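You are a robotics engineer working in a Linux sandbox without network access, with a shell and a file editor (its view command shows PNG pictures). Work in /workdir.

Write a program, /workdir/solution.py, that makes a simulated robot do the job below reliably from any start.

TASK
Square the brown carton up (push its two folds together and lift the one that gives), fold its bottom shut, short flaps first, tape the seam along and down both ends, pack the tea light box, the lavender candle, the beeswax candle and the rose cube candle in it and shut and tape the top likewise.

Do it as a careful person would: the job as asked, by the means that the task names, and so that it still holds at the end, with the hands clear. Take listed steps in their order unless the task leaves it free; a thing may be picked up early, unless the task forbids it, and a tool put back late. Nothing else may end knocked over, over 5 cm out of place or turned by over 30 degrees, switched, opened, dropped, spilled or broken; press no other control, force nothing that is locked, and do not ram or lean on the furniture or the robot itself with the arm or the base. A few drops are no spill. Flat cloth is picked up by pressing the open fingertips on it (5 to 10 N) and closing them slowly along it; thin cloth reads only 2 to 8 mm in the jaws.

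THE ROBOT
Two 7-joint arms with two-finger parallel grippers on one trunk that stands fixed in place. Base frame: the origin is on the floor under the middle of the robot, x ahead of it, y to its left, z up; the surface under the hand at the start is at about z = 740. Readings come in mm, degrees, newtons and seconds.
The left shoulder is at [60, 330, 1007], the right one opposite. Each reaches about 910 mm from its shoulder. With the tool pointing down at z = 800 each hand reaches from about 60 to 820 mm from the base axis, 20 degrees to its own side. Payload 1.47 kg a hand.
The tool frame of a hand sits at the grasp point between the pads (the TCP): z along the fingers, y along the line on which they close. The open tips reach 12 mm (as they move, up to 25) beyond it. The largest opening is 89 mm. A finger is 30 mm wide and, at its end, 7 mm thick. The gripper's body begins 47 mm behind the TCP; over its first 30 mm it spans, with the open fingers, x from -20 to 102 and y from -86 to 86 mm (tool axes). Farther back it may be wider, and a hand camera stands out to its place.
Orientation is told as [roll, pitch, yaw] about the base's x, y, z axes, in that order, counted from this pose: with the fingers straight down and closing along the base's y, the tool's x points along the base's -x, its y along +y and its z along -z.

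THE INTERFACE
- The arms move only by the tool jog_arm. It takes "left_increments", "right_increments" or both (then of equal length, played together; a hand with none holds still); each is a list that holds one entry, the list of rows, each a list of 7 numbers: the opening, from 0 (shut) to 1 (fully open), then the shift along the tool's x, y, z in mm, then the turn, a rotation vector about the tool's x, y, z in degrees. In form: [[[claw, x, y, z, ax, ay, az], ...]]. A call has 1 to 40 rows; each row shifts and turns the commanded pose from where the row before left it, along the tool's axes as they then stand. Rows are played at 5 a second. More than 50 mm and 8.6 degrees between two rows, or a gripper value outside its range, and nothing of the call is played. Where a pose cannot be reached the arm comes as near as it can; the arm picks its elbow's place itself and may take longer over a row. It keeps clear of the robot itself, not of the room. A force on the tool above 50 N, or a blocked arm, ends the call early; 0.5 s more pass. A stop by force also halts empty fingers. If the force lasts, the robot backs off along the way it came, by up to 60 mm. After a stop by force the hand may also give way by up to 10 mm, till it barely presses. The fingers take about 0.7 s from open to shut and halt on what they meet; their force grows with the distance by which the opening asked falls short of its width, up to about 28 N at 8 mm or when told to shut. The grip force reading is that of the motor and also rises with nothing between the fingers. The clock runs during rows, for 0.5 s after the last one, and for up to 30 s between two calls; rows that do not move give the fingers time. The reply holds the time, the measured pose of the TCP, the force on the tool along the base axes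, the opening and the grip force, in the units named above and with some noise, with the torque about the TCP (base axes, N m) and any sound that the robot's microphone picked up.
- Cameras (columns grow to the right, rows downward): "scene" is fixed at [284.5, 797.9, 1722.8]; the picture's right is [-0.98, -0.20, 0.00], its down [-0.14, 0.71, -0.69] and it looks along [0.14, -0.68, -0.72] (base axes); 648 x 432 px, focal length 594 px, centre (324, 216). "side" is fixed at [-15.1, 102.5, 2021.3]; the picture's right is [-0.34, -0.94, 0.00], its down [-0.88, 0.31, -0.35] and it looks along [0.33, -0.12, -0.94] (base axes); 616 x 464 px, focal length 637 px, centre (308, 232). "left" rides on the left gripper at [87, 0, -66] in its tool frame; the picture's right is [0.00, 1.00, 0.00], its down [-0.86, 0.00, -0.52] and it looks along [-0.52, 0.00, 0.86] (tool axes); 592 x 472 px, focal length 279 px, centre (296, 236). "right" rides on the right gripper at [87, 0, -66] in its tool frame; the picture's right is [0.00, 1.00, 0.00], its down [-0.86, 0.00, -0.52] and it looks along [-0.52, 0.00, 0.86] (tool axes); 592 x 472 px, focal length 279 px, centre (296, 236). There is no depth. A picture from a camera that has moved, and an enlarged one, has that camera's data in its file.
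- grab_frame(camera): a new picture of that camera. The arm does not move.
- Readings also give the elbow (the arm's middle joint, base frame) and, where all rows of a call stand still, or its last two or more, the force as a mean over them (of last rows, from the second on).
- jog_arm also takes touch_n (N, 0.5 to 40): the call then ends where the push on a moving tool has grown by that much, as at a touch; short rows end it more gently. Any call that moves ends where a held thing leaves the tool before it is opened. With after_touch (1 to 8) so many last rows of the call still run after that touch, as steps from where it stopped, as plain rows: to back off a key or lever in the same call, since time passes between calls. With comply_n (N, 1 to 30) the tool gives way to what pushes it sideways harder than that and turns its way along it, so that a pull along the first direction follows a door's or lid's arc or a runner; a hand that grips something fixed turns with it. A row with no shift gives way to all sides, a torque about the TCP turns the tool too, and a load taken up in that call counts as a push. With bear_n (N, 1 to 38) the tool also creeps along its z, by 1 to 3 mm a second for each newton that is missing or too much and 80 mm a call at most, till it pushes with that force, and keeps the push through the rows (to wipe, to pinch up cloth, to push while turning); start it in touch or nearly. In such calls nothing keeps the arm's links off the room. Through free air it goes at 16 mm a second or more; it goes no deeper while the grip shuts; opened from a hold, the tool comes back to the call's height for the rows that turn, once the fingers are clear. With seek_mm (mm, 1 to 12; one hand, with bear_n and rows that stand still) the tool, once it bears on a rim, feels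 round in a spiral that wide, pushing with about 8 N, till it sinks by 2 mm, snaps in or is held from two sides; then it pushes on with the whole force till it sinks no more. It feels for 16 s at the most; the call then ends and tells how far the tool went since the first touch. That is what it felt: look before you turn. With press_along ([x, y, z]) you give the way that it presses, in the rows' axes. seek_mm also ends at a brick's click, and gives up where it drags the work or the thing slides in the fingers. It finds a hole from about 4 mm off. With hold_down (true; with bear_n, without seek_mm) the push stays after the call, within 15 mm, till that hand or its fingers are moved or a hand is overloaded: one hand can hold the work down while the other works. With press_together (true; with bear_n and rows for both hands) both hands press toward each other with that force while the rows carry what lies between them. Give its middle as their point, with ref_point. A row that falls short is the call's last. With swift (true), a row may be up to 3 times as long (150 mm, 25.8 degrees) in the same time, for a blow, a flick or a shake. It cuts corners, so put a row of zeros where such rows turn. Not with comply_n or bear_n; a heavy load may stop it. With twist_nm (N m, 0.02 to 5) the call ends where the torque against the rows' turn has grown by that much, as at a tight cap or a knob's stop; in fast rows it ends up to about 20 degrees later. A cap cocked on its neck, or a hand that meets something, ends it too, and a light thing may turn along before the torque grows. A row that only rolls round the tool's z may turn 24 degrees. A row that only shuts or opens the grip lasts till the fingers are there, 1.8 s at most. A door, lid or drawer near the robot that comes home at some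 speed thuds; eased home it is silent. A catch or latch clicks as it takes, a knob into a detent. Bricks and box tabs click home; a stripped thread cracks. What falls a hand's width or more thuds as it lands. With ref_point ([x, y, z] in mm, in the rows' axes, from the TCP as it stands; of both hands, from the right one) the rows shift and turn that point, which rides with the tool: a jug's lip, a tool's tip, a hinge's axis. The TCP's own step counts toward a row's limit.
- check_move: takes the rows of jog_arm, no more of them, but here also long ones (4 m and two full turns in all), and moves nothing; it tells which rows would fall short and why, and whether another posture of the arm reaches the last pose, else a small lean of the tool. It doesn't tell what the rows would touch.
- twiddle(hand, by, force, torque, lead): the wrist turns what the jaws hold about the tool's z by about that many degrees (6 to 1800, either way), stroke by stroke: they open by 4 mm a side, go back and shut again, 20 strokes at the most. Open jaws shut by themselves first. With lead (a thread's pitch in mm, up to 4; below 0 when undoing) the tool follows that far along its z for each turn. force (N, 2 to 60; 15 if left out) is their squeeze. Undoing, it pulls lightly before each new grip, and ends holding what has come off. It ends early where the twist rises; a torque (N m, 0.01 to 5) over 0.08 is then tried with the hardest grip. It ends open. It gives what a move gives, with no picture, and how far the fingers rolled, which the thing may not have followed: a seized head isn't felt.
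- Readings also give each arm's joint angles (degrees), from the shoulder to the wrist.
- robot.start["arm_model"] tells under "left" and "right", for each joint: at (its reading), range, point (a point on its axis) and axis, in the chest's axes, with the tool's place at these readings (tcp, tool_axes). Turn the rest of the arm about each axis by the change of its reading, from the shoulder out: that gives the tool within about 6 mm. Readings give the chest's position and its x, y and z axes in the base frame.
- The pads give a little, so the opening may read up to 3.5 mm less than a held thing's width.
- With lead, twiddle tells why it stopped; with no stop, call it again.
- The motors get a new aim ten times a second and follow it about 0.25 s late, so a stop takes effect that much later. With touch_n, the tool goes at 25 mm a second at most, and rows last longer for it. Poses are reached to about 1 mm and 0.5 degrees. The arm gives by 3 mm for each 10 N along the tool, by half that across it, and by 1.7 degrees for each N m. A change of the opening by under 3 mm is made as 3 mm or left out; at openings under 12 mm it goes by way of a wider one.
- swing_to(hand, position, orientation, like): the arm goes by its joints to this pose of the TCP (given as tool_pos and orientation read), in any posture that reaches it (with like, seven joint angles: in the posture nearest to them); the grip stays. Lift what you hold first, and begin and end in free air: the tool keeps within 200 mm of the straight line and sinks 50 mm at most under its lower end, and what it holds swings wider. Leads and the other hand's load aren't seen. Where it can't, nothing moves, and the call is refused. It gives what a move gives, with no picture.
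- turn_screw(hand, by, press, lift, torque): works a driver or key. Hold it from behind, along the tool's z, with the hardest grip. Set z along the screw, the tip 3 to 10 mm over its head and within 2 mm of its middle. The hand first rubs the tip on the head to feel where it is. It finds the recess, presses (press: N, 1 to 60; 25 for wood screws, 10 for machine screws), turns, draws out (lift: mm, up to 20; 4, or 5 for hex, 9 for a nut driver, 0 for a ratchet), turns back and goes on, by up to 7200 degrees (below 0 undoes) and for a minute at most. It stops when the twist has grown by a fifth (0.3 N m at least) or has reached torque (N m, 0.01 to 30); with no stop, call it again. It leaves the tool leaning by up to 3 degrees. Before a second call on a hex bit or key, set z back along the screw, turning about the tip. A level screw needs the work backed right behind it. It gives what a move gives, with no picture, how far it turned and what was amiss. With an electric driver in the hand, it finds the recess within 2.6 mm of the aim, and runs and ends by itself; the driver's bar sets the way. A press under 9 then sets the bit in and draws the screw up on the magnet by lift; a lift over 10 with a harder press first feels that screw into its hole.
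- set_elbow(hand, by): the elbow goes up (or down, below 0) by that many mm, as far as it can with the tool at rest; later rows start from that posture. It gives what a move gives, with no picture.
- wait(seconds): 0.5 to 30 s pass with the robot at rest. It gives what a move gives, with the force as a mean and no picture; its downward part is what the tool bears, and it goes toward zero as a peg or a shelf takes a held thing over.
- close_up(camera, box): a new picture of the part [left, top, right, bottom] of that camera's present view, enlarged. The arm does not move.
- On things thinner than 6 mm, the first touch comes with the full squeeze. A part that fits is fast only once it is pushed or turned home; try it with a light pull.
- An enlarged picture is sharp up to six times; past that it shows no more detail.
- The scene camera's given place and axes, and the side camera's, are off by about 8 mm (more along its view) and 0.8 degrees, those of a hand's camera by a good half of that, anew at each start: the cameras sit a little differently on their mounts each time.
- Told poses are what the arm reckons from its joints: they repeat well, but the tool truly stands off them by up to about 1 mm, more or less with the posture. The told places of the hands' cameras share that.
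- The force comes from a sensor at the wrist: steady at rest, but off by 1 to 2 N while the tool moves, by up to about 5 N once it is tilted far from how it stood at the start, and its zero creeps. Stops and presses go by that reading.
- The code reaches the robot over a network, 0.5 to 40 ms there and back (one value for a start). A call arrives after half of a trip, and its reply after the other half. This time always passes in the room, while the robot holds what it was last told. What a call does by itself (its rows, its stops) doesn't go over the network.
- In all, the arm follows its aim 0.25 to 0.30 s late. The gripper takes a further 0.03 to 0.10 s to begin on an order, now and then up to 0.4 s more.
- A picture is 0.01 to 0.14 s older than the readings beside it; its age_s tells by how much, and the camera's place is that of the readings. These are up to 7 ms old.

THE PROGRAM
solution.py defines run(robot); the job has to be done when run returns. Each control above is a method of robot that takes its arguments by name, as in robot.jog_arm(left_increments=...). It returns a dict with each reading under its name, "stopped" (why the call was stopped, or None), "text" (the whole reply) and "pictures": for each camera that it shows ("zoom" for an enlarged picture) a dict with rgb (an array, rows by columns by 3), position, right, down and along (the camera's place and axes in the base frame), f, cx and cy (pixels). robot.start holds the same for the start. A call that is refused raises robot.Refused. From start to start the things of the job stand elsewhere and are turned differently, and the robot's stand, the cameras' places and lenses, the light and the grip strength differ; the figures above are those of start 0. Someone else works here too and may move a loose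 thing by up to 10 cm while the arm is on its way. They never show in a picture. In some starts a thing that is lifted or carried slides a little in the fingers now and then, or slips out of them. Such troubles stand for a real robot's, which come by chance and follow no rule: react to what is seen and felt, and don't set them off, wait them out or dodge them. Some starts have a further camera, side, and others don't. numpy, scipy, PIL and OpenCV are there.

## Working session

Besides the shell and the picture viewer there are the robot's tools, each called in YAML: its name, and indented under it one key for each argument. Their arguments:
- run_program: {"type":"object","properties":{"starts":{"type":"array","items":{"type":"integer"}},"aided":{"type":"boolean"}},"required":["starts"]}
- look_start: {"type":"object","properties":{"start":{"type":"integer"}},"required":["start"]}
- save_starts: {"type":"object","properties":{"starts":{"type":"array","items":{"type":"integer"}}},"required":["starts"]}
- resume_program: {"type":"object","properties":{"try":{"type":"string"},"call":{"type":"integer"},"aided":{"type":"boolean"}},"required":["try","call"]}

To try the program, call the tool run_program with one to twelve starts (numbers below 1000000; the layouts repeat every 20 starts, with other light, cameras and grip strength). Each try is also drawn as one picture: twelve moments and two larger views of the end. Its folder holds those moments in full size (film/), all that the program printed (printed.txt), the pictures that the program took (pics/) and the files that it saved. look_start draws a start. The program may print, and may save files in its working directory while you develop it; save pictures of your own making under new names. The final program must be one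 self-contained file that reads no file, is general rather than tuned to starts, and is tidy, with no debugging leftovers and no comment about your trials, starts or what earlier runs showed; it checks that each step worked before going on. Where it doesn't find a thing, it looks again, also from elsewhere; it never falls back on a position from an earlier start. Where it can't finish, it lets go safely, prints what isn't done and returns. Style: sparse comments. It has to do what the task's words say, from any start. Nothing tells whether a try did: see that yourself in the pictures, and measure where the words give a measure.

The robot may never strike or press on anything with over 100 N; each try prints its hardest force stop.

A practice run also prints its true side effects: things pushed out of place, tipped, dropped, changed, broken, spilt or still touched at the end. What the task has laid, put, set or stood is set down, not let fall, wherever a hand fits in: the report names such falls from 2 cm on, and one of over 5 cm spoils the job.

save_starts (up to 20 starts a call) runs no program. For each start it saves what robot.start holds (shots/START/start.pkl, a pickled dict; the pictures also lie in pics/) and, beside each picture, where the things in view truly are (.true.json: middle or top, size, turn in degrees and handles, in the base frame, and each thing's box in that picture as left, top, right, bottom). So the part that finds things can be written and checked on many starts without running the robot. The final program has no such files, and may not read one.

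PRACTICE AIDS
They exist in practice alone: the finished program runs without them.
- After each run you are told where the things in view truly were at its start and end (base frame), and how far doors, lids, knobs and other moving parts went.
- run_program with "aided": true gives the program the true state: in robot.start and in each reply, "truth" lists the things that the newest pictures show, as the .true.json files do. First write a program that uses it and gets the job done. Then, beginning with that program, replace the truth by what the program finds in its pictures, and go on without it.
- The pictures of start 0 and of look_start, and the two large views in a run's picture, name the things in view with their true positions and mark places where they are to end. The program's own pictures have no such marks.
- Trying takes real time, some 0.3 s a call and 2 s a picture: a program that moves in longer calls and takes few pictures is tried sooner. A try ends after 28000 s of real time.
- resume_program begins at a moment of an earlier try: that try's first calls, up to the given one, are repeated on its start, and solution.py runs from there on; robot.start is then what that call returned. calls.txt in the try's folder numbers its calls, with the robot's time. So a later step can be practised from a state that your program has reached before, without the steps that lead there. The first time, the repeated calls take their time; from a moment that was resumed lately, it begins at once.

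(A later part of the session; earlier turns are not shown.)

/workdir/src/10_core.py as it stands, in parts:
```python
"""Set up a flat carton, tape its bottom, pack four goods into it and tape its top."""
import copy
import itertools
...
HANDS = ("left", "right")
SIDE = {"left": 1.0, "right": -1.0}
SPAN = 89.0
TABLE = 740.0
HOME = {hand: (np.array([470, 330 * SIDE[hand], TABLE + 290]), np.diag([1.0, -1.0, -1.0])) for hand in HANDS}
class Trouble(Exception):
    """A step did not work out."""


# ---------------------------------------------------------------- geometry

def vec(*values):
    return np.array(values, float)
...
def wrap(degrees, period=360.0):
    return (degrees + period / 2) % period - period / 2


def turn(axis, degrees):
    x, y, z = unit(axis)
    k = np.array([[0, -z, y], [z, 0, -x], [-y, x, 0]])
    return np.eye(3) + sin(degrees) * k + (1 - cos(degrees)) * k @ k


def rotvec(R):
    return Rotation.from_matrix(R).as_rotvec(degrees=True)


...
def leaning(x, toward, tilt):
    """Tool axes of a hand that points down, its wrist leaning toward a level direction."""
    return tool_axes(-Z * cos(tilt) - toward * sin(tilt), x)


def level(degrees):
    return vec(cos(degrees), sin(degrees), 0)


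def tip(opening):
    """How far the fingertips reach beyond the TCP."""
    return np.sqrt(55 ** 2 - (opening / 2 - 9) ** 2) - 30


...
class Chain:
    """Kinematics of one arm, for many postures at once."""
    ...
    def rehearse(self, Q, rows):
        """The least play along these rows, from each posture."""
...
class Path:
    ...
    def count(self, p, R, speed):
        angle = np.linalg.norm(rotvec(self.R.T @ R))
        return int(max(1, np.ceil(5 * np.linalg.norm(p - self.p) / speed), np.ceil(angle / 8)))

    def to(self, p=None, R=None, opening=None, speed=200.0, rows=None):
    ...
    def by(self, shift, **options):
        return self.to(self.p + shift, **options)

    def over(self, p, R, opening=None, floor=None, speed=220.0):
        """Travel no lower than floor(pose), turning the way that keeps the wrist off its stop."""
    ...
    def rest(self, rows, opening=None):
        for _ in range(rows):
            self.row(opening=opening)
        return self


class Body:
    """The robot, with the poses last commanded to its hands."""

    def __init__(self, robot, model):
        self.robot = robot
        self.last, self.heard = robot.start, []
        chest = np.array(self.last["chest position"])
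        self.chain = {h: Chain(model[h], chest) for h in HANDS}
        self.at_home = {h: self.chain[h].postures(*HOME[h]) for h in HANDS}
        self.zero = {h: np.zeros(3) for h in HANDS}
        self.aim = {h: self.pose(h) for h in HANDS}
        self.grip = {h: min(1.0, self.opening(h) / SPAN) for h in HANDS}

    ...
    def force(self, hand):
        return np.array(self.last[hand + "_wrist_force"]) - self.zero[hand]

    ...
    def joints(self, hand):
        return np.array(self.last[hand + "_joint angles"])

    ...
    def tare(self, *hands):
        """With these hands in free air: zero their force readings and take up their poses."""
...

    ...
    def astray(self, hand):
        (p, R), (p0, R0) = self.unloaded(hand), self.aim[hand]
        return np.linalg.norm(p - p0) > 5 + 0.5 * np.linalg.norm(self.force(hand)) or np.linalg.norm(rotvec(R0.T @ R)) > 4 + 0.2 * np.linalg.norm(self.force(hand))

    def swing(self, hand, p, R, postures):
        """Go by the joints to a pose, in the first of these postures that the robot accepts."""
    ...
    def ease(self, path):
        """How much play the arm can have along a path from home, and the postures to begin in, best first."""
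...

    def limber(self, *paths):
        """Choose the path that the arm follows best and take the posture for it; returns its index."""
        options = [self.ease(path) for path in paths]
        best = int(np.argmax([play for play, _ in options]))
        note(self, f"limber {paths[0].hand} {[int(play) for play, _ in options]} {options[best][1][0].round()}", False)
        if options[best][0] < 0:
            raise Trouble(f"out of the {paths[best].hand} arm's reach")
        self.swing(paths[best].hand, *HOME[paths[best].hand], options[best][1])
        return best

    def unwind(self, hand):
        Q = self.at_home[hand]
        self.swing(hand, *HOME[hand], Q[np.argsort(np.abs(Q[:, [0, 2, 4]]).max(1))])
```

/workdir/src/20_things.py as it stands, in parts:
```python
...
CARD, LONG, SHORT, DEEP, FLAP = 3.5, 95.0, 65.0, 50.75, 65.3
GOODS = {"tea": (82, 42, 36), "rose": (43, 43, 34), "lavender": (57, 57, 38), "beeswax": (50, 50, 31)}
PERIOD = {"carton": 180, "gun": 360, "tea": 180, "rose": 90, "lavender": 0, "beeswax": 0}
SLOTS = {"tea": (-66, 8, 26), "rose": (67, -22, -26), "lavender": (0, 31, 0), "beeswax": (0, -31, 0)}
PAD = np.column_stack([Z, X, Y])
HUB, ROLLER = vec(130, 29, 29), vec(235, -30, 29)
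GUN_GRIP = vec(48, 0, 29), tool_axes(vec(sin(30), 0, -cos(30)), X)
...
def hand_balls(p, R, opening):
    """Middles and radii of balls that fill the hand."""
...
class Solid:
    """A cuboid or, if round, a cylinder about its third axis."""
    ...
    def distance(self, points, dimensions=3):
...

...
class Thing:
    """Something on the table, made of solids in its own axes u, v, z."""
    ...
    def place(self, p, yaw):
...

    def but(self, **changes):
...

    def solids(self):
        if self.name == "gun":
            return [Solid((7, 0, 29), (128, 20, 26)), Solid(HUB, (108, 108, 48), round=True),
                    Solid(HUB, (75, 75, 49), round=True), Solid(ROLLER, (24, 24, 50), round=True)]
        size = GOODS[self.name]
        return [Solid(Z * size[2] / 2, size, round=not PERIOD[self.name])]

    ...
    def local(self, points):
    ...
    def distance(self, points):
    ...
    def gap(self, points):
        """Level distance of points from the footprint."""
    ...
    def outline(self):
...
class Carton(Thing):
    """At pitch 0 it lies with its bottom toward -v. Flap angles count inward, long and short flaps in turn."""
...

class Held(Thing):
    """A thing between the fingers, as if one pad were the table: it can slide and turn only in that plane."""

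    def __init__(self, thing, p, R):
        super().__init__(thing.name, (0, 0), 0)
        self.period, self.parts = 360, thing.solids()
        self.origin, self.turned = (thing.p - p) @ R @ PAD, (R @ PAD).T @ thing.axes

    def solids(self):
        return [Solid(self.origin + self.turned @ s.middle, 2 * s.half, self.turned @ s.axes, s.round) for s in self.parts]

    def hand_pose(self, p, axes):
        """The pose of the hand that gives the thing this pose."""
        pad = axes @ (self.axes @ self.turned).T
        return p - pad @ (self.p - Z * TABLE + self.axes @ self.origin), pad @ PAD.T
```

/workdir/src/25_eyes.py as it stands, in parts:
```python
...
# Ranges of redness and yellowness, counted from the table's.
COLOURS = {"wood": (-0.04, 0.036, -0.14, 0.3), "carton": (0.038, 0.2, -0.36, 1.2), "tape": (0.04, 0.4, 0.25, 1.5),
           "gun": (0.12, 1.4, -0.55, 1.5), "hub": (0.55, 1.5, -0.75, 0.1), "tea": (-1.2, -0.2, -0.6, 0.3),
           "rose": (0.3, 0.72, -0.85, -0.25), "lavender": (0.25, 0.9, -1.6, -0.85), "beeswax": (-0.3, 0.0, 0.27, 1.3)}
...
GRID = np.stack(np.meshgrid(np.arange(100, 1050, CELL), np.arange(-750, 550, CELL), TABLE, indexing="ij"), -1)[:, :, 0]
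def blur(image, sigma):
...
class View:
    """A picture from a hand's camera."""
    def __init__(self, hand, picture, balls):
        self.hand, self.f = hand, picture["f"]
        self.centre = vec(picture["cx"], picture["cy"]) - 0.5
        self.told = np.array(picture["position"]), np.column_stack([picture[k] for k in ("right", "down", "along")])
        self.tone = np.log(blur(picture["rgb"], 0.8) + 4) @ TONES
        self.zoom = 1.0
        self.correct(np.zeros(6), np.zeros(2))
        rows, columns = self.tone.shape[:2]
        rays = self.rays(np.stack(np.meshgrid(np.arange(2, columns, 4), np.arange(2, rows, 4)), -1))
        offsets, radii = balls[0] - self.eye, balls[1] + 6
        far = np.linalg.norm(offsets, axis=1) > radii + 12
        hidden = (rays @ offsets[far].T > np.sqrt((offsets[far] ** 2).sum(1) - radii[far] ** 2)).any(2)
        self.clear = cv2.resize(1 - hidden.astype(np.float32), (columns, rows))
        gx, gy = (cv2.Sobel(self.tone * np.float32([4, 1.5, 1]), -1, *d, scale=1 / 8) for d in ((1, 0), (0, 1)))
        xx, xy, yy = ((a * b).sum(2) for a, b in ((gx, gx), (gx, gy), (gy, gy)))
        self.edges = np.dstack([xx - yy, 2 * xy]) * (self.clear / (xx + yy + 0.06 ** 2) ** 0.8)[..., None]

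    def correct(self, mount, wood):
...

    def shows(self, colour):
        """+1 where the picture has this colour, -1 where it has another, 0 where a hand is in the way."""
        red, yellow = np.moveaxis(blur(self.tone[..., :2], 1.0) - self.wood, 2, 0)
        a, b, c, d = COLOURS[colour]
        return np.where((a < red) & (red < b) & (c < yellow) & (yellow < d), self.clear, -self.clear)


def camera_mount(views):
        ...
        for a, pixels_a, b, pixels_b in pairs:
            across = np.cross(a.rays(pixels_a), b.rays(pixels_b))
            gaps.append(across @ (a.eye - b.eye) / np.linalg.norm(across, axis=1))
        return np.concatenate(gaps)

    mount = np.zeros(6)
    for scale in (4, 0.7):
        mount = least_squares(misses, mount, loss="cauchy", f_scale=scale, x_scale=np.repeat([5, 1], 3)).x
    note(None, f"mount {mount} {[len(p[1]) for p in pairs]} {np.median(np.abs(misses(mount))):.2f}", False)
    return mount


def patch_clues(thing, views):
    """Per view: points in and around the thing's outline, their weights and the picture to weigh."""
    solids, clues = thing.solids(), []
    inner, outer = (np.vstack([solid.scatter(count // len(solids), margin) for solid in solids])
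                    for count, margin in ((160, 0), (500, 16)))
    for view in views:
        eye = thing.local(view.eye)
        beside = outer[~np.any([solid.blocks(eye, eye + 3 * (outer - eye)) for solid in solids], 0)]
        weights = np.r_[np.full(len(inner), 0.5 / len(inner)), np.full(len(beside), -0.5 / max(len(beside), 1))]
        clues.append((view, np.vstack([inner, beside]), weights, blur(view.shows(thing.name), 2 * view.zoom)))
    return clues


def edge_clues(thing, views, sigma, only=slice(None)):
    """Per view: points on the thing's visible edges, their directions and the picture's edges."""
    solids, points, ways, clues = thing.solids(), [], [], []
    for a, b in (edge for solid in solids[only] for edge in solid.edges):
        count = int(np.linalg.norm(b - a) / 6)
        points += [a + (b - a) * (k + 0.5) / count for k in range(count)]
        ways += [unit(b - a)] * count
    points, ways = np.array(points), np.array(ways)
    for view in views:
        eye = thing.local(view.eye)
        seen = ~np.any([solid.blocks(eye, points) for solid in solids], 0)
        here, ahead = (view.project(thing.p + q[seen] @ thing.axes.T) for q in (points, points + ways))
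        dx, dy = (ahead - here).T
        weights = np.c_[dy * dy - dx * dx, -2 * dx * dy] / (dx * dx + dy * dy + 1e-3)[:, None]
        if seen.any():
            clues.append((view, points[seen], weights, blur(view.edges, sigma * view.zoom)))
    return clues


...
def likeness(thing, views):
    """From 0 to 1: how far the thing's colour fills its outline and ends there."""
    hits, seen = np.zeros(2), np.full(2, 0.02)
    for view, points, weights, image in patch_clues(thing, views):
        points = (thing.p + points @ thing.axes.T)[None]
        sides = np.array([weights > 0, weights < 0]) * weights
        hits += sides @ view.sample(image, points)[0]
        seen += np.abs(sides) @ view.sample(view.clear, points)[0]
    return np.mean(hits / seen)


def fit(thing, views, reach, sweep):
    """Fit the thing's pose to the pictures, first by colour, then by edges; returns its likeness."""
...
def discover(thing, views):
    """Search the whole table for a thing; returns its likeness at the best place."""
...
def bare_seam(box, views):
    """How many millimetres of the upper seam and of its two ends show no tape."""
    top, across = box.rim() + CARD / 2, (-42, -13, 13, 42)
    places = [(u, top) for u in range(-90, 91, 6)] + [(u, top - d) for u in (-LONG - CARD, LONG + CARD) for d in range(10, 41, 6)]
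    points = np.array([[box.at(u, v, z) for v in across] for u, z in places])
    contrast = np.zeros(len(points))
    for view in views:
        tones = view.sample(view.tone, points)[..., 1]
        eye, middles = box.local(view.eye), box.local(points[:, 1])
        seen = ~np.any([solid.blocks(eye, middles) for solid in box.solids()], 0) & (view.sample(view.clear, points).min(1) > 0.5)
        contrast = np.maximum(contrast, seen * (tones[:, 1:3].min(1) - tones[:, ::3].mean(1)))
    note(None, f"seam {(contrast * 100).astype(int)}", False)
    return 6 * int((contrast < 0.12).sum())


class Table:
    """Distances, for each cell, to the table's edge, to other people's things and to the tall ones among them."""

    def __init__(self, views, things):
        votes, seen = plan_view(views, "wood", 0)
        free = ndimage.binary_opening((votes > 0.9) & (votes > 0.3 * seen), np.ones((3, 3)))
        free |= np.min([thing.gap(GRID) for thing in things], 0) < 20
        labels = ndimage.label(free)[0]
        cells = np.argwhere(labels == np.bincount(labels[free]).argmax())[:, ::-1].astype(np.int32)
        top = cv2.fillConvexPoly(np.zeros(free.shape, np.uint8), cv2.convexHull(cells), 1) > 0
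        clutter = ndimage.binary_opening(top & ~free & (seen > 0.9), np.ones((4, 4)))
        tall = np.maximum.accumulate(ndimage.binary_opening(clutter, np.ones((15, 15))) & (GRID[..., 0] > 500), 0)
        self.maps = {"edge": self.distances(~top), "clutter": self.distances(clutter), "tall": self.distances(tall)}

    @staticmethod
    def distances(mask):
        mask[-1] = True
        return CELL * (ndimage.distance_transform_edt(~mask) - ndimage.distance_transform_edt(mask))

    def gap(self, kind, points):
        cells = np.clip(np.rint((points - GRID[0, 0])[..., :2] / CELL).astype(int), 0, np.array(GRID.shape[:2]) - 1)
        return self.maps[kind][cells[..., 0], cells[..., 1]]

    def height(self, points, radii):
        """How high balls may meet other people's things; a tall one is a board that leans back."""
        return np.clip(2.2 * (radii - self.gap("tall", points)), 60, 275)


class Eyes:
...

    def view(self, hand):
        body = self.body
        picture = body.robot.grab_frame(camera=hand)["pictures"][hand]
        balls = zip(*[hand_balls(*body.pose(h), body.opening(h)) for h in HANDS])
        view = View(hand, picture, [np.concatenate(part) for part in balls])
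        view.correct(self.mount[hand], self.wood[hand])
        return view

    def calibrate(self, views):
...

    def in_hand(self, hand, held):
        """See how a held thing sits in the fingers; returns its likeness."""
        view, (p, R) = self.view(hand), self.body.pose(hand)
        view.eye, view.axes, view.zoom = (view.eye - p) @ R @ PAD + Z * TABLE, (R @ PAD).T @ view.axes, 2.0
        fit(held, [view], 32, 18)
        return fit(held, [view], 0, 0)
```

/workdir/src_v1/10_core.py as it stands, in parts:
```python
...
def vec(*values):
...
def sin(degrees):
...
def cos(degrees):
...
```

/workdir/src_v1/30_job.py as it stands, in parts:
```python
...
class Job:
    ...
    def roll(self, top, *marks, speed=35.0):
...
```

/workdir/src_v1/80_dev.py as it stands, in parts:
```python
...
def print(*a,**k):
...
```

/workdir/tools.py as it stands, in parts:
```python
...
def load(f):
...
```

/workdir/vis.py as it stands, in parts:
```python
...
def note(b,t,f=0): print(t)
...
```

View /workdir/v/m.png

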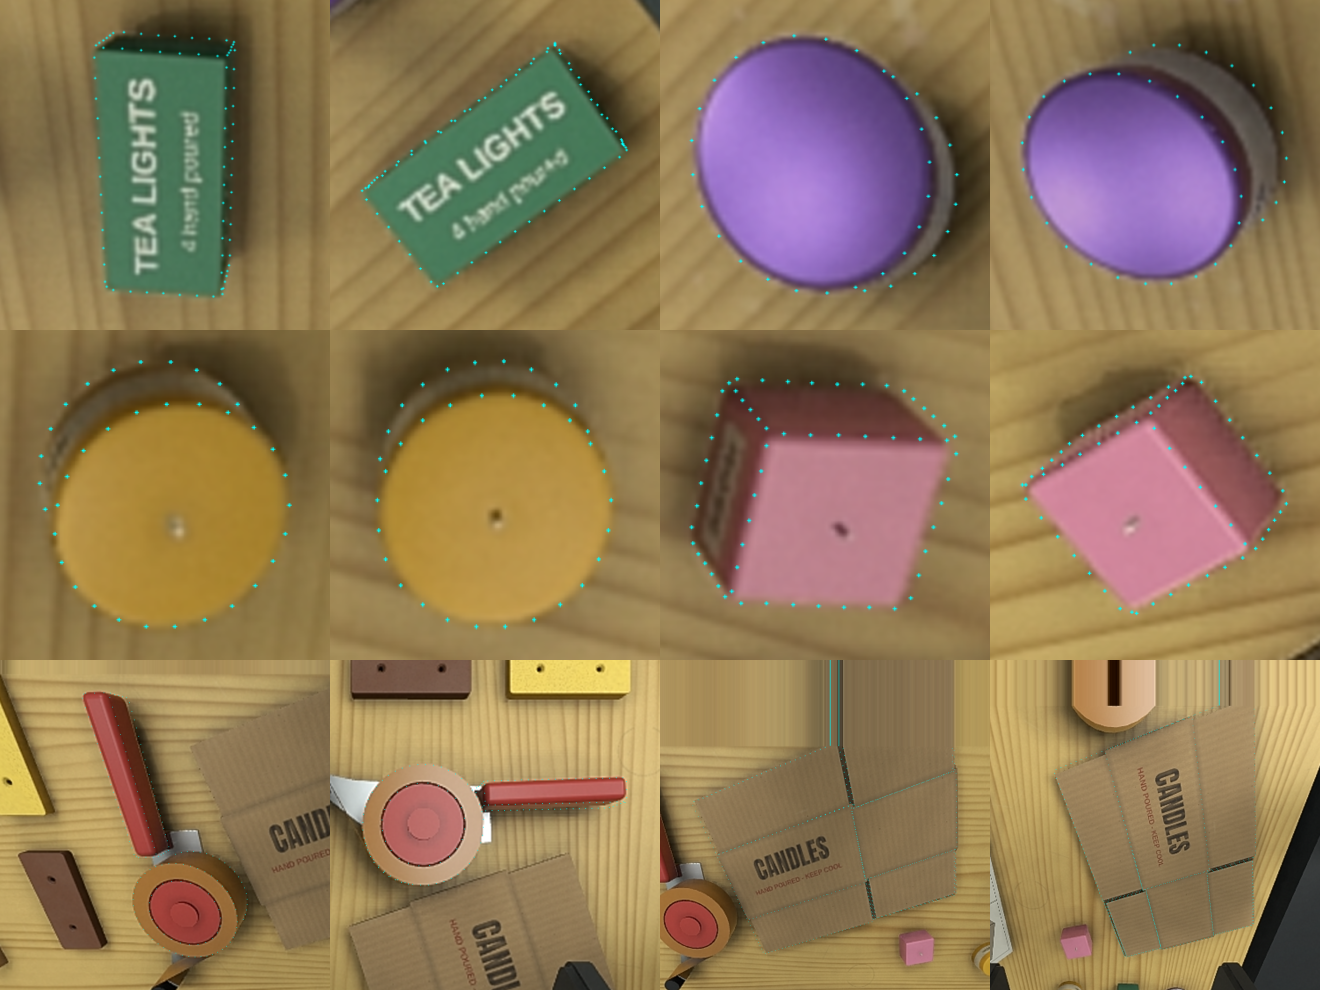

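```bash
cd /workdir && sed -i 's/^import copy$/import copy\nimport functools/' src/10_core.py && rm v/m.png && python3 tv.py
```

```text
035 0.55 [44.3  6.6] -10.5 (array([ 24.2,   0.4, -40.2]), array([ 25.5,   0.5, -31.1])) 0.1
039 0.79 [-8.4  2.8] -14.5 (array([-3.8,  0.3, 15.2]), array([-0.7,  0.7, 37.8])) 0.1
040 0.51 [64.3 17.9] -17.75 (array([ 42.4,   0.2, -57.4]), array([ 47.1,   0.2, -36.3])) 0.1
042 0.48 [57.1 29.7] -13.0 (array([ 50.2,   0.5, -41.7]), array([ 52.6,   1.1, -28. ])) 0.1
043 0.73 [-0.8  7.9] -8.0 (array([3.6, 0.5, 0.6]), array([4.8, 0.4, 9.3])) 0.1
046 0.45 [50.   5.8] -10.25 (array([ 26.3,   0.8, -44.4]), array([ 26.9,   1.3, -37. ])) 0.1
047 0.51 [50.1  7. ] -11.0 (array([ 27.2,   0.1, -45.9]), array([ 29. ,   0.3, -34.4])) 0.1
048 0.51 [47.   8.8] -7.25 (array([ 25.9,   0.7, -39. ]), array([ 26.9,   0.2, -34.6])) 0.1
```

View /workdir/v/m.png

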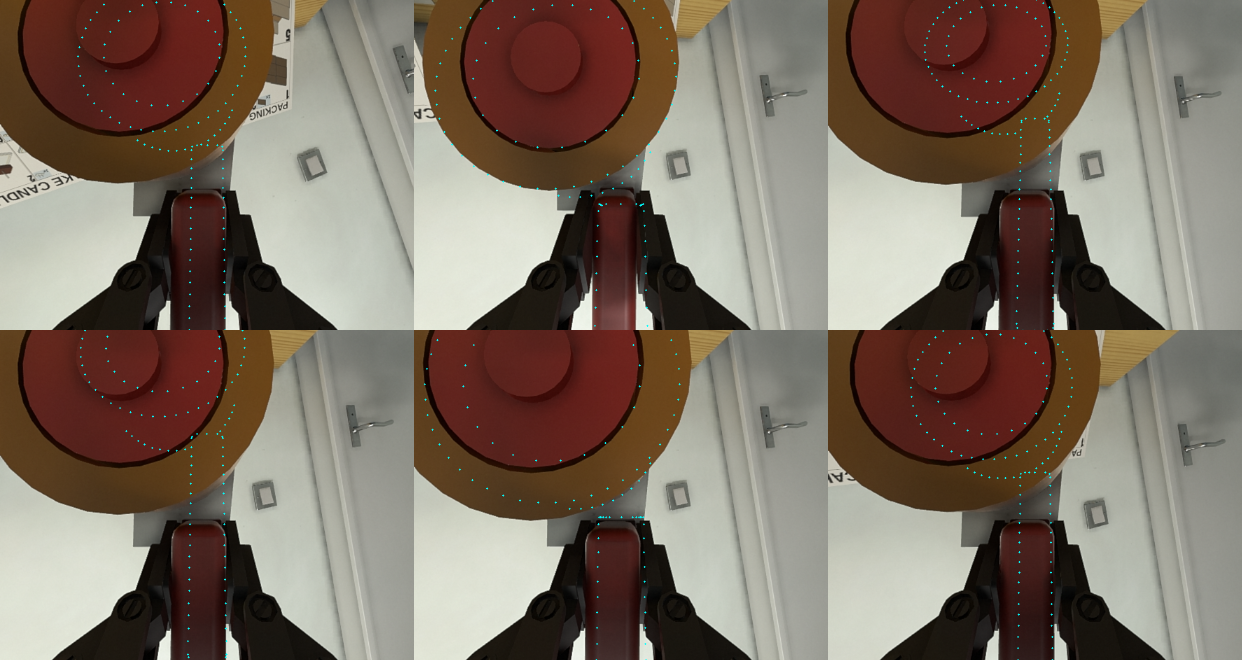

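```bash
cd /workdir && python3 - <<'E'
s=open('/workdir/src/20_things.py').read()
s=s[:s.index('\n\nclass Held')].replace('PAD = np.column_stack([Z, X, Y])\n','')
open('/workdir/src/20_things.py','w').write(s)
s=open('/workdir/src/25_eyes.py').read()
s=s[:s.index('\n    def in_hand')]
s=s.replace('        self.zoom = 1.0\n','').replace('2 * view.zoom','2').replace('sigma * view.zoom','sigma')
s=s.replace('''    def shows(self, colour):
        """+1 where the picture has this colour, -1 where it has another, 0 where a hand is in the way."""
        red, yellow = np.moveaxis(blur(self.tone[..., :2], 1.0) - self.wood, 2, 0)
        a, b, c, d = COLOURS[colour]
        return np.where((a < red) & (red < b) & (c < yellow) & (yellow < d), self.clear, -self.clear)
''','''    def mask(self, colour):
        red, yellow = np.moveaxis(blur(self.tone[..., :2], 1.0) - self.wood, 2, 0)
        a, b, c, d = COLOURS[colour]
        return (a < red) & (red < b) & (c < yellow) & (yellow < d)

    def shows(self, colour):
        """+1 where the picture has this colour, -1 where it has another, 0 where a hand is in the way."""
        return np.where(self.mask(colour), self.clear, -self.clear)
''')
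s=s.replace('''class Table:''','''def gun_grip(view, p, R):
    """The hand's pose in the axes of the gun that it holds, from the rims of the hub and of the roll."""
    rays, radii = [], []
    for colour, radius in (("hub", 36.3), ("gun", 54.0)):
        mask = cv2.morphologyEx(view.mask(colour).astype(np.uint8), cv2.MORPH_OPEN, np.ones((5, 5)))
        rims = cv2.findContours(mask, cv2.RETR_EXTERNAL, cv2.CHAIN_APPROX_NONE)[0]
        if not rims or max(map(cv2.contourArea, rims)) < 0.2 * view.f ** 2:
            raise Trouble("the tape gun is not seen in the hand")
        rim = max(rims, key=cv2.contourArea)[::4, 0]
        rays += list(view.rays(rim[rim.min(1) > 3]))
        radii += [radius] * (len(rays) - len(radii))
    eye, rays = (view.eye - p) @ R, np.array(rays) @ R

    def grip(x):
        return GUN_GRIP[0] + x[:3], turn(Y, x[3]) @ GUN_GRIP[1]

    def misses(x):
        at, axes = grip(x)
        start, ways = at + axes @ eye - HUB - Z * 24, rays @ axes.T
        hits = start - ways * start[2] / np.minimum(ways[:, 2:], -0.05)
        return np.r_[np.linalg.norm(hits, axis=1) - radii, x / (60, 3, 6, 12)]

    x = np.zeros(4)
    for scale in (8, 2, 0.6):
        x = least_squares(misses, x, loss="cauchy", f_scale=scale).x
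    note(None, f"gun grip {x} {np.median(np.abs(misses(x))):.2f}", False)
    return grip(x)


class Table:''')
open('/workdir/src/25_eyes.py','w').write(s)
E
cat > tv.py <<'E'
from vis import *
for f in sorted(glob.glob('runs/0[34]*/d0?_hub_right.pkl')):
    r=pickle.load(open(f,'rb')); pic=r['pictures']['right']
    C=np.column_stack([pic[k] for k in('right','down','along')]); R=C@np.array([[0,1,0],[-cos(31.1),0,-sin(31.1)],[-sin(31.1),0,cos(31.1)]]); p=pic['position']-R@vec(87,0,-66)
    v=View('right',pic,hand_balls(p,R,22)); v.correct(np.zeros(6),vec(0,.52))
    at,A=gun_grip(v,p,R); T={t['name']:t for t in r.get('truth',[])}.get('red tape gun')
    W=lambda q:p+R@A.T@(q-at)
    print('   ',f[5:8],T and (A@R.T@(W(vec(93.3,16.8,29))-T['centre']),A@R.T@(W(vec(0,0,29))-T['handles'][0])), v.tone[150,170,:2]*100, v.tone[230,170,:2]*100)
E
python3 tv.py
```

```text
gun grip [ -1.  -15.3 -25.6 -23.4] 4.09
    035 (array([ 0.8, 15.8,  9.3]), array([-4. , 15.8, 39. ])) [90.4 13.7] [ 9.2 83.4]
gun grip [-2.5 -1.3  7.9  0.3] 0.34
    039 (array([ 2. ,  1.6, 10.2]), array([2.1, 2. , 9. ])) [85.9 13.2] [13.2 52.8]
gun grip [ -4.8  -1.6 -10.2  -3.3] 1.36
    040 (array([ 1.6,  1.8, 10.5]), array([2.1, 1.8, 8.6])) [87.4 13.9] [12.4 64.6]
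gun grip [  0.3  -2.1 -16.2 -11.7] 2.78
    042 (array([-2.9,  2.6,  9.4]), array([-3.3,  3.2, 21.1])) [88.3 13.5] [13.2 63.7]
gun grip [-5.1 -1.5 -8.6  0.6] 0.33
    043 (array([ 2.8,  2. , 11.3]), array([3. , 1.9, 6.1])) [88.8 13.5] [12.8 62.5]
gun grip [ -1.   -1.6 -15.5 -10.6] 1.78
    046 (array([-1.8,  2.4, 10.5]), array([-2.6,  2.9, 18.6])) [89.8 17.2] [12.5 68.1]
gun grip [  3.1  -2.6 -19.1 -15.2] 3.50
    047 (array([-5.2,  2.7,  8.9]), array([-6.7,  2.9, 27.4])) [86.6 16.4] [12.8 65.4]
gun grip [-7.6 -1.4 -9.5 -1.8] 0.71
    048 (array([ 2.7,  2. , 11. ]), array([3.2, 1.6, 6.5])) [86.2 15.4] [12.1 66.4]
```

```bash
cd /workdir && python3 - <<'E'
s=open('/workdir/src/25_eyes.py').read()
s=s.replace('"tape": (0.04, 0.4, 0.25, 1.5)','"roll": (0.05, 1.5, -0.75, 1.5)').replace('("gun", 54.0)','("roll", 54.0)')
open('/workdir/src/25_eyes.py','w').write(s)
E
python3 tv.py | cut -c1-80
```

```text
gun grip [ -4.9  -1.2 -11.3  -3.3] 0.28
    035 (array([ 1.8,  1.6, 11.7]), array([1.9, 1.6, 9.1])) [90.4 13.7] [ 9.2 83
gun grip [124.9   8.  -29.9 -82.6] 1.60
    039 (array([-103.3,   -7.7,  -13.3]), array([-183.7,   -7.3,   79.3])) [85.9
gun grip [ -4.8  -1.4 -10.3  -2.7] 0.21
    040 (array([ 1.7,  1.7, 11.2]), array([2.1, 1.6, 8.3])) [87.4 13.9] [12.4 64
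gun grip [ -4.5  -1.4 -10.8  -3.2] 0.22
    042 (array([ 1.5,  1.9, 11.2]), array([1.8, 2.5, 9.2])) [88.3 13.5] [13.2 63
gun grip [ -4.   -1.3 -10.8  -1. ] 0.16
    043 (array([ 1.6,  1.8, 12.2]), array([1.9, 1.6, 9.5])) [88.8 13.5] [12.8 62
gun grip [-5.2 -1.4 -9.9 -3.3] 0.28
    046 (array([ 2. ,  2.2, 11.1]), array([1.5, 2.7, 7.3])) [89.8 17.2] [12.5 68
gun grip [ -4.5  -1.4 -11.1  -2.8] 0.18
    047 (array([ 1.3,  1.5, 11.4]), array([1.7, 1.7, 9.6])) [86.6 16.4] [12.8 65
gun grip [ -6.9  -1.2 -10.7  -2.5] 0.21
    048 (array([ 1.9,  1.8, 11.6]), array([2.4, 1.4, 8.2])) [86.2 15.4] [12.1 66
```

```bash
cd /workdir && python3 - <<'E'
s=open('src/25_eyes.py').read()
s=s.replace('''    def misses(x):
        at, axes = grip(x)''','''    def misses(x, widest):
        at, axes = grip(x)''').replace("return np.r_[np.linalg.norm(hits, axis=1) - radii, x / (60, 3, 6, 12)]","return np.r_[(np.linalg.norm(hits, axis=1) - radii)[radii < widest], x / (60, 6, 20, 12)]")
s=s.replace('''    for scale in (8, 2, 0.6):
        x = least_squares(misses, x, loss="cauchy", f_scale=scale).x
    note(None, f"gun grip {x} {np.median(np.abs(misses(x))):.2f}", False)''','''    for loss, widest in (("soft_l1", 40), ("cauchy", 60)):
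        x = least_squares(misses, x, loss=loss, f_scale=0.7, args=(widest,)).x
    note(f"gun grip {x} {np.median(np.abs(misses(x, 60))):.2f}")''').replace("eye, rays = (view.eye - p) @ R, np.array(rays) @ R","eye, rays, radii = (view.eye - p) @ R, np.array(rays) @ R, np.array(radii)")
s=s.replace('note(None, f"mount {mount} {[len(p[1]) for p in pairs]} {np.median(np.abs(misses(mount))):.2f}", False)','note(f"mount {mount} {(np.abs(misses(mount)) < 1).sum()}")').replace('note(None, f"seam {(contrast * 100).astype(int)}", False)','note(f"seam {(contrast * 100).astype(int)}")')
s=s.replace('''    hits, seen = np.zeros(2), np.full(2, 0.02)''','''    hits, seen = np.zeros((2, 2))''').replace("return np.mean(hits / seen)","return np.mean(hits / np.maximum(seen, 0.35))")
s=s.replace('''    def view(self, hand):
        body = self.body
        picture = body.robot.grab_frame(camera=hand)["pictures"][hand]
''','''    def view(self, hand, reply=None):
        body = self.body
        picture = (reply or body.robot.grab_frame(camera=hand))["pictures"][hand]
''')
open('src/25_eyes.py','w').write(s)

s=open('src/10_core.py').read()
s=s.replace('''    """A step did not work out."""
''','''    """A step did not work out."""


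class Moved(Trouble):
    """A thing is not where it was when the step was planned."""
''')
a=s.index('    def limber('); b=s.index('    def unwind')
s=s[:a]+'''    def at_ease(self, path):
        now = self.joints(path.hand)
        return abs(now[2]) < 45 and self.chain[path.hand].rehearse(now[None], path.rows)[0] > 18

    def limber(self, paths):
        """Choose a path that its arm follows well and take the posture for it; returns its index."""
        options = []
        for path in paths:
            options.append((*self.ease(path), path.hand))
            if options[-1][0] > 18:
                break
        best = int(np.argmax([option[0] for option in options]))
        play, postures, hand = options[best]
        note(f"limber {hand} {[int(option[0]) for option in options]} {postures[0].round()}", play < 18)
        if play < 0:
            raise Trouble(f"out of the {hand} arm's reach")
        self.swing(hand, *HOME[hand], postures)
        return best

'''+s[b:]
s=s.replace('''    def __init__(self, robot, model):''','''    def __init__(self, robot):''').replace('Chain(model[h], chest)','Chain(self.last["arm_model"][h], chest)')
s=s.replace('''        return np.linalg.norm(p - p0) > 5 + 0.5 * np.linalg.norm(self.force(hand)) or np.linalg.norm(rotvec(R0.T @ R)) > 4 + 0.2 * np.linalg.norm(self.force(hand))''','''        load = np.linalg.norm(self.force(hand))
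        return np.linalg.norm(p - p0) > 6 + 0.5 * load or np.linalg.norm(rotvec(R0.T @ R)) > 4 + 0.2 * load''')
open('src/10_core.py','w').write(s)
E
cat > src/30_bench.py <<'E'


# ---------------------------------------------------------------- moving about the table

STATION, HEADING = vec(490, -120, TABLE), -70.0
# Viewpoints of both hands: x, distance from the middle of the work, heading of the camera's side, tilt.
SURVEY = ((540, 155, 20, 0), (500, 250, 90, -31), (470, 155, 80, 0), (430, 155, 120, -10))
SEARCH = ((360, 340, 90, -31), (640, 340, 60, -31), (650, 160, 60, -31), (360, 160, 90, -31))
LIKE = 0.5


class Bench:
    """What lies on the table, and ways for the hands among it."""

    def __init__(self, robot):
        self.body = Body(robot)
        self.eyes = Eyes(self.body)
        self.box = Carton(STATION, HEADING)
        self.loose = {name: Thing(name, STATION, 0) for name in ("gun", *GOODS)}
        self.table = self.station = self.gun_place = self.looked = None

    def floor(self, p, R):
        """Lowest safe height of a travelling TCP."""
        if self.table is None:
            return HOME["left"][0][2]
        balls, radii = hand_balls(p, R, SPAN)
        heights = self.box.height() - 8 * np.maximum(self.box.gap(balls) - radii - 23, 0)
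        heights = np.maximum(heights, self.table.height(balls, radii))
        return TABLE + np.max(heights + radii + 28 - (balls - p)[:, 2])

    def laden(self, p, R):
        return self.floor(p, R) + 25

    def room(self, p, R, opening, but):
        """How near the hand comes to the things on the table."""
        balls, radii = hand_balls(p, R, opening)
        gaps = [thing.distance(balls) for thing in (self.box, *self.loose.values()) if thing is not but]
        gaps.append(self.table.gap("tall", balls) + 0.4 * (balls[:, 2] - TABLE))
        return np.min(gaps - radii)

    def move(self, *paths, **options):
        stopped = self.body.play(*paths, **options)
        if stopped:
            raise Trouble(stopped)

    def push(self, *paths):
        stopped = self.body.push(*paths)
        if stopped:
            raise Trouble(stopped)

    def travel(self, hand, p, R, opening=None):
        return self.body.path(hand).over(p, R, opening, self.floor)

    def both(self, *stages, speed=60.0):
        """Move both hands in step through stages, each a function of the hand."""
        paths = [self.body.path(hand) for hand in HANDS]
        for stage in stages:
            goals = [stage(hand) for hand in HANDS]
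            rows = max(path.count(*goal[:2], speed) for path, goal in zip(paths, goals))
            for path, goal in zip(paths, goals):
                path.to(*goal, speed=speed, rows=rows)
        self.push(*[path.rest(2) for path in paths])

    def tour(self, hand, *poses):
        """A path through these poses and home."""
        path = self.travel(hand, *poses[0])
        for pose in poses[1:]:
            path.to(*pose)
        return path.over(*HOME[hand], floor=self.floor)

    def park(self, *hands):
        away = [hand for hand in hands if np.linalg.norm(self.body.aim[hand][0] - HOME[hand][0]) > 5]
        if away:
            self.push(*[self.travel(hand, *HOME[hand]).rest(1) for hand in away])

    def gather(self, *stages, lookout=None):
        """Ready both arms for these stages, look at the carton and go to the first stage."""
        body, lookout = self.body, lookout or self.overlook

        def tour(hand):
            return self.tour(hand, *[stage(hand) for stage in (lookout, *stages)])

        cramped = [hand for hand in HANDS if not body.at_ease(tour(hand))]
        self.park(*cramped)
        for hand in cramped:
            body.limber([tour(hand)])
        if self.looked is not body.last:
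            before = self.box.but()
            self.follow(self.box, self.look(lookout))
            if self.box.apart(before) > 15:
                raise Moved("the carton has moved")
        if self.intruders():
            raise Moved("something lies in the way")
        self.push(*[self.travel(hand, *stages[0](hand)).rest(2) for hand in HANDS])
        body.tare(*HANDS)

    def touch_down(self, hand, goal):
        """Lower a hand until what it holds stands; returns how far above the goal that is."""
        body, height = self.body, np.inf
        for _ in range(5):
            before = height
            touched = body.play(body.path(hand).to(goal - Z * 6, speed=10), touch_n=2.2)
            height = body.pose(hand)[0][2] - goal[2]
            if not touched or height < 3 or before - height < 1.5:
                break
        return height

    def bear(self, hand, direction, force, give):
        """Creep along a direction until the hand presses with that force."""
        body = self.body
        for _ in range(7):
            missing = force + body.force(hand) @ direction
            if abs(missing) < 0.12 * force:
                return
            self.push(body.path(hand).by(direction * np.clip(missing * give, -5, 5), speed=12).rest(2))
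        raise Trouble("the carton does not bear the hand")

    # ------------------------------------------------------------ looking

    def scan(self, viewpoints):
        views = []
        for x, y, yaw, tilt in viewpoints:
            paths = []
            for hand in HANDS:
                side = level(yaw * SIDE[hand])
                paths.append(self.travel(hand, vec(x, y * SIDE[hand] - 130, TABLE + 310), leaning(side, side, tilt), SPAN))
            self.push(*[path.rest(2) for path in paths])
            views += [self.eyes.view(hand) for hand in HANDS]
        return views

    def survey(self, *things):
        """Look the table over for these things, from further places if need be; returns the pictures."""
        for hand in HANDS:
            self.body.unwind(hand)
        views = self.scan(SURVEY)
        if self.table is None:
            self.eyes.calibrate(views)
        missing = [thing for thing in things if not self.pick_out(thing, views)]
        if missing:
            views += self.scan(SEARCH)
        for thing in missing:
            if not self.pick_out(thing, views):
                raise Trouble(f"the {thing.name} is not found")
        return views

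    def pick_out(self, thing, views):
        found = thing.but()
        score = discover(found, views)
        note(f"found {thing.name} {score:.2f} {error(found)}")
        return score > LIKE and thing.adopt(found)

    def begin(self):
        body = self.body
        if self.table is None:
            rises = [Z * max(0, TABLE + 330 - body.aim[hand][0][2]) for hand in HANDS]
            self.push(*[body.path(hand).by(rise).rest(1) for hand, rise in zip(HANDS, rises)])
        things = self.box, *self.loose.values()
        self.table = Table(self.survey(*things), things)
        self.gun_place = self.loose["gun"].but()
        self.station = self.choose_station()

    def overlook(self, hand):
        out = -self.box.u * SIDE[hand]
        return self.box.p + out * 170 + Z * (self.box.height() + 110), leaning(out, out, 15), SPAN

    def look(self, lookout=None):
        """Take a picture from either end of the carton, and notice loose things that have been moved."""
        self.push(*[self.travel(hand, *(lookout or self.overlook)(hand)).rest(2) for hand in HANDS])
        views = [self.eyes.view(hand) for hand in HANDS]
        self.looked = self.body.last
        self.notice(views)
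        return views

    def notice(self, views):
        for thing in self.loose.values():
            found = thing.but()
            if likeness(thing, views) < 0.35 and fit(found, views, 112, 42) > LIKE + 0.08 and found.apart(thing) > 12:
                note(f"NOTICED {thing.name} {found.apart(thing):.0f} {error(found)}")
                self.update(thing, found)

    def update(self, thing, found):
        if thing.name == "gun" and found.apart(thing) > 25:
            self.gun_place = found.but()
        thing.adopt(found)

    def follow(self, thing, views):
        """Bring a thing's pose up to date; if it is not in these pictures, search the table and start anew."""
        near, far = thing.but(), thing.but()
        scores = fit(near, views, 0, 0), fit(far, views, 112, 42) - 0.04
        note(f"see {thing.name} {scores[0]:.2f} {scores[1]:.2f} {error(near if scores[0] > scores[1] else far)}")
        if max(scores) < LIKE:
            self.park(*HANDS)
            self.survey(thing)
            raise Moved(f"the {thing.name} has moved")
        self.update(thing, near if scores[0] > scores[1] else far)

    # ------------------------------------------------------------ finding room

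    def choose_station(self):
        """The place for the carton that is easy to reach and has the most room."""
        def cost(station):
            base, flaps = (station.but(shear=90, pitch=pitch).outline() for pitch in (-90, 0))
            hands = np.array([station.at(u, 180) for u in (-120, -60, 0, 120)])
            short = [25 - self.table.gap("edge", base).min(), 20 - self.table.gap("clutter", flaps).min(),
                     10 - self.table.gap("tall", hands).min()]
            crowd = sum(200 if name == "gun" else 12 for name, thing in self.loose.items()
                        if self.work_gap(station, name, thing.outline()).min() == 0)
            return 4 * np.maximum(short, 0).sum() + crowd + np.sum(((station.p - STATION)[:2] / (8, 14)) ** 2)

        return min((Carton(STATION + (x, y, 0), HEADING) for x in range(-30, 61, 10) for y in range(-90, 71, 10)), key=cost)

    @staticmethod
    def work_gap(station, name, points):
        return Solid(np.zeros(3), (370, 250, 0) if name == "gun" else (330, 336, 0)).distance(station.local(points), 2)

    def keep_out(self, name, points):
        """Distance of points of a loose thing from where the hands and the carton have to go."""
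        gaps = [self.work_gap(self.station, name, points), np.maximum(self.box.gap(points) - 6, 0)]
        if self.box.shear < 45:
            lanes = Solid((-180, 0, 0), (70, 100, 0)), Solid((180, 0, 0), (54, 140, 0))
            gaps += [lane.distance(self.box.local(points), 2) for lane in lanes]
        return np.min(gaps, 0)

    def intruders(self):
        return [thing for name, thing in self.loose.items() if self.keep_out(name, thing.outline()).min() == 0]

    def free_spot(self, thing):
        """The thing as it would lie at the nearest place that is out of the way."""
        shifts = (GRID[::2, ::2] - thing.p).reshape(-1, 1, 3)
        shifts = shifts[np.linalg.norm(shifts[:, 0], axis=1) < (160 if thing.name == "gun" else 450)]
        points, gun = thing.outline() + shifts, thing.name == "gun"
        others = np.min([other.gap(points) for other in (self.box, *self.loose.values()) if other is not thing], 0)
        gaps = [self.keep_out(thing.name, points), others] + [self.table.gap(kind, points) for kind in ("edge", "clutter", "tall")]
        gaps = np.min(gaps, 2).T
        least, wanted = ((6, 8, -40, 15, 20), (12, 20, 0, 30, 50)) if gun else ((8, 15, 8, 20, 35), (18, 40, 25, 40, 80))
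        shoulder = vec(60, -330 if gun else 330, TABLE)
        stretch = np.abs(np.linalg.norm(thing.p + shifts[:, 0] - shoulder, axis=1) - 480) - 140
        cost = np.linalg.norm(shifts[:, 0], axis=1) + 3 * np.maximum(wanted - gaps, 0).sum(1) + 2 * np.maximum(stretch, 0)
        cost[(gaps < least).any(1)] = np.inf
        if np.isinf(cost.min()):
            raise Trouble(f"there is no room for the {thing.name}")
        return thing.but(p=thing.p + shifts[cost.argmin(), 0])
E
python3 - <<'E'
s=open('/workdir/src/20_things.py').read()
s=s.replace('''    def solids(self):
        if self.name == "gun":''','''    def adopt(self, other):
        return self.place(other.p, self.yaw + self.twist(other))

    def twist(self, other):
        return wrap(other.yaw - self.yaw, self.period) if self.period else 0.0

    def apart(self, other):
        return np.linalg.norm(other.p - self.p) + abs(self.twist(other)) * (0.5 if self.name in GOODS else 2)

    def solids(self):
        if self.name == "gun":''').replace('round=not PERIOD[self.name]','round=not self.period')
open('/workdir/src/20_things.py','w').write(s)
E
cat > slot.py <<'E'
from vis import *
box=Carton((0,0),0).but(shear=90,pitch=-270,bottom=(90,)*4,top=(-62,0,-62,0))
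for name,(along,across,roll0) in SLOTS.items():
  w,h=GOODS[name][1:]; o=[]
  for roll in ([0] if not roll0 else np.sign(roll0)*vec(18,22,26)):
   for tilt in (0,5,10,15,20):
    r=[]
    for low in (10,14,18):
        slot=Thing(name,box.at(along,across),90); edge,rolled=slot.p+box.u*np.sign(roll)*w/2,turn(box.v,roll)
        R=leaning(Y,-Y,tilt); p=slot.at(0,0,low+8)-R[:,2]*(tip(w)-8)
        put,R=edge+rolled@(p-edge)+Z*CARD*(2 if roll else 1),rolled@R
        c=[]
        for q,op in ((put,w+9),(put-R[:,2]*25,w+9),(put+X*np.sign(roll)*10+Z*10,w),(put+X*np.sign(roll)*10+Z*40,w),(put-R[:,2]*25+Z*30,w+9)):
            B,rad=hand_balls(q,R,op); c.append((box.distance(B)-rad).min())
        r.append(np.round(c).astype(int))
    print(name,roll,tilt,*r)
E
python3 slot.py | sed 's/  */ /g'
```

```text
tea 18.0 0 [-18 -6 -9 -1 -5] [-15 -5 -6 0 -1] [-12 -3 -3 1 2]
tea 18.0 5 [-14 -6 -1 -1 -5] [-13 -5 0 0 -2] [-11 -4 1 1 2]
tea 18.0 10 [-14 -6 -1 -1 -6] [-13 -5 0 0 -3] [-12 -4 1 1 1]
tea 18.0 15 [-14 -7 -2 -2 -7] [-13 -6 -1 -1 -4] [-12 -4 1 1 -1]
tea 18.0 20 [-15 -8 -2 -2 -8] [-14 -6 -1 -1 -6] [-13 -5 0 0 -3]
tea 22.0 0 [-20 1 -11 6 5] [-16 4 -7 8 8] [-13 6 -4 9 11]
tea 22.0 5 [-9 3 0 6 5] [-6 5 3 8 8] [-3 6 6 9 11]
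tea 22.0 10 [-6 3 6 6 4] [-5 4 8 8 7] [-3 6 9 9 10]
tea 22.0 15 [-7 2 6 6 3] [-5 4 7 7 5] [-4 5 9 9 8]
tea 22.0 20 [-8 1 1 5 1] [-6 3 4 6 4] [-5 4 7 8 6]
tea 26.0 0 [-21 -2 -13 14 14] [-18 2 -9 16 17] [-15 5 -6 18 19]
tea 26.0 5 [-11 10 -2 14 14] [-8 13 1 16 17] [-5 16 4 18 19]
tea 26.0 10 [-1 12 8 14 13] [ 2 14 11 15 16] [ 5 16 14 17 19]
tea 26.0 15 [-1 11 8 13 12] [ 2 13 11 15 15] [ 4 15 14 17 18]
tea 26.0 20 [-10 5 -1 12 11] [-7 8 2 14 13] [-3 11 5 16 16]
rose -18.0 0 [-15 -7 -2 -2 -6] [-14 -6 -1 -1 -2] [-13 -5 0 0 1]
rose -18.0 5 [-15 -7 -2 -2 -6] [-14 -6 -1 -1 -3] [-13 -5 0 0 1]
rose -18.0 10 [-15 -8 -3 -3 -7] [-14 -6 -1 -1 -3] [-13 -5 0 0 0]
rose -18.0 15 [-15 -8 -3 -3 -8] [-14 -7 -2 -2 -5] [-13 -6 -1 -1 -2]
rose -18.0 20 [-21 -9 -12 -4 -9] [-17 -8 -8 -2 -7] [-14 -7 -6 -1 -4]
rose -22.0 0 [-7 2 3 5 4] [-6 4 7 7 7] [-4 5 8 8 10]
rose -22.0 5 [-7 2 5 5 4] [-6 3 7 7 7] [-4 5 8 8 10]
rose -22.0 10 [-8 2 3 5 3] [-6 3 5 6 6] [-5 5 7 8 9]
rose -22.0 15 [-13 -2 -5 4 2] [-10 2 -3 6 4] [-6 3 -1 7 8]
rose -22.0 20 [-22 -9 -13 4 0] [-19 -5 -10 5 3] [-15 -5 -8 7 6]
rose -26.0 0 [-7 12 2 13 13] [-4 13 5 15 16] [-1 15 8 17 18]
rose -26.0 5 [ 1 11 10 13 13] [ 2 13 11 15 16] [ 4 15 12 16 18]
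rose -26.0 10 [-6 4 2 12 12] [-3 6 3 14 15] [ 0 9 5 16 18]
rose -26.0 15 [-15 -5 -6 11 9] [-12 -2 -4 11 10] [-8 1 -3 13 12]
rose -26.0 20 [-24 -12 -15 5 2] [-20 -9 -12 6 4] [-17 -6 -10 7 5]
lavender 0 0 [-11 -12 -19 3 16] [-14 -8 -21 7 16] [-18 -4 -19 11 16]
lavender 0 5 [-21 -1 -15 12 16] [-20 3 -12 16 16] [-17 6 -8 19 16]
lavender 0 10 [-14 10 -5 19 16] [-10 14 -1 19 16] [-7 16 2 19 16]
lavender 0 15 [-4 16 5 19 16] [ 0 16 9 19 16] [ 3 16 12 19 16]
lavender 0 20 [ 3 16 9 19 16] [ 5 16 12 19 16] [ 8 16 15 19 16]
beeswax 0 0 [-5 17 4 19 18] [-1 18 8 19 18] [ 2 18 11 19 18]
beeswax 0 5 [-3 12 5 16 15] [ 1 12 7 17 15] [ 4 12 9 17 15]
beeswax 0 10 [-11 6 -2 11 11] [-7 6 0 13 11] [-4 6 3 15 11]
beeswax 0 15 [-20 -2 -11 7 7] [-16 -1 -8 9 7] [-13 -1 -4 11 7]
beeswax 0 20 [-27 -13 -20 3 3] [-26 -9 -17 4 3] [-22 -7 -13 6 3]
```

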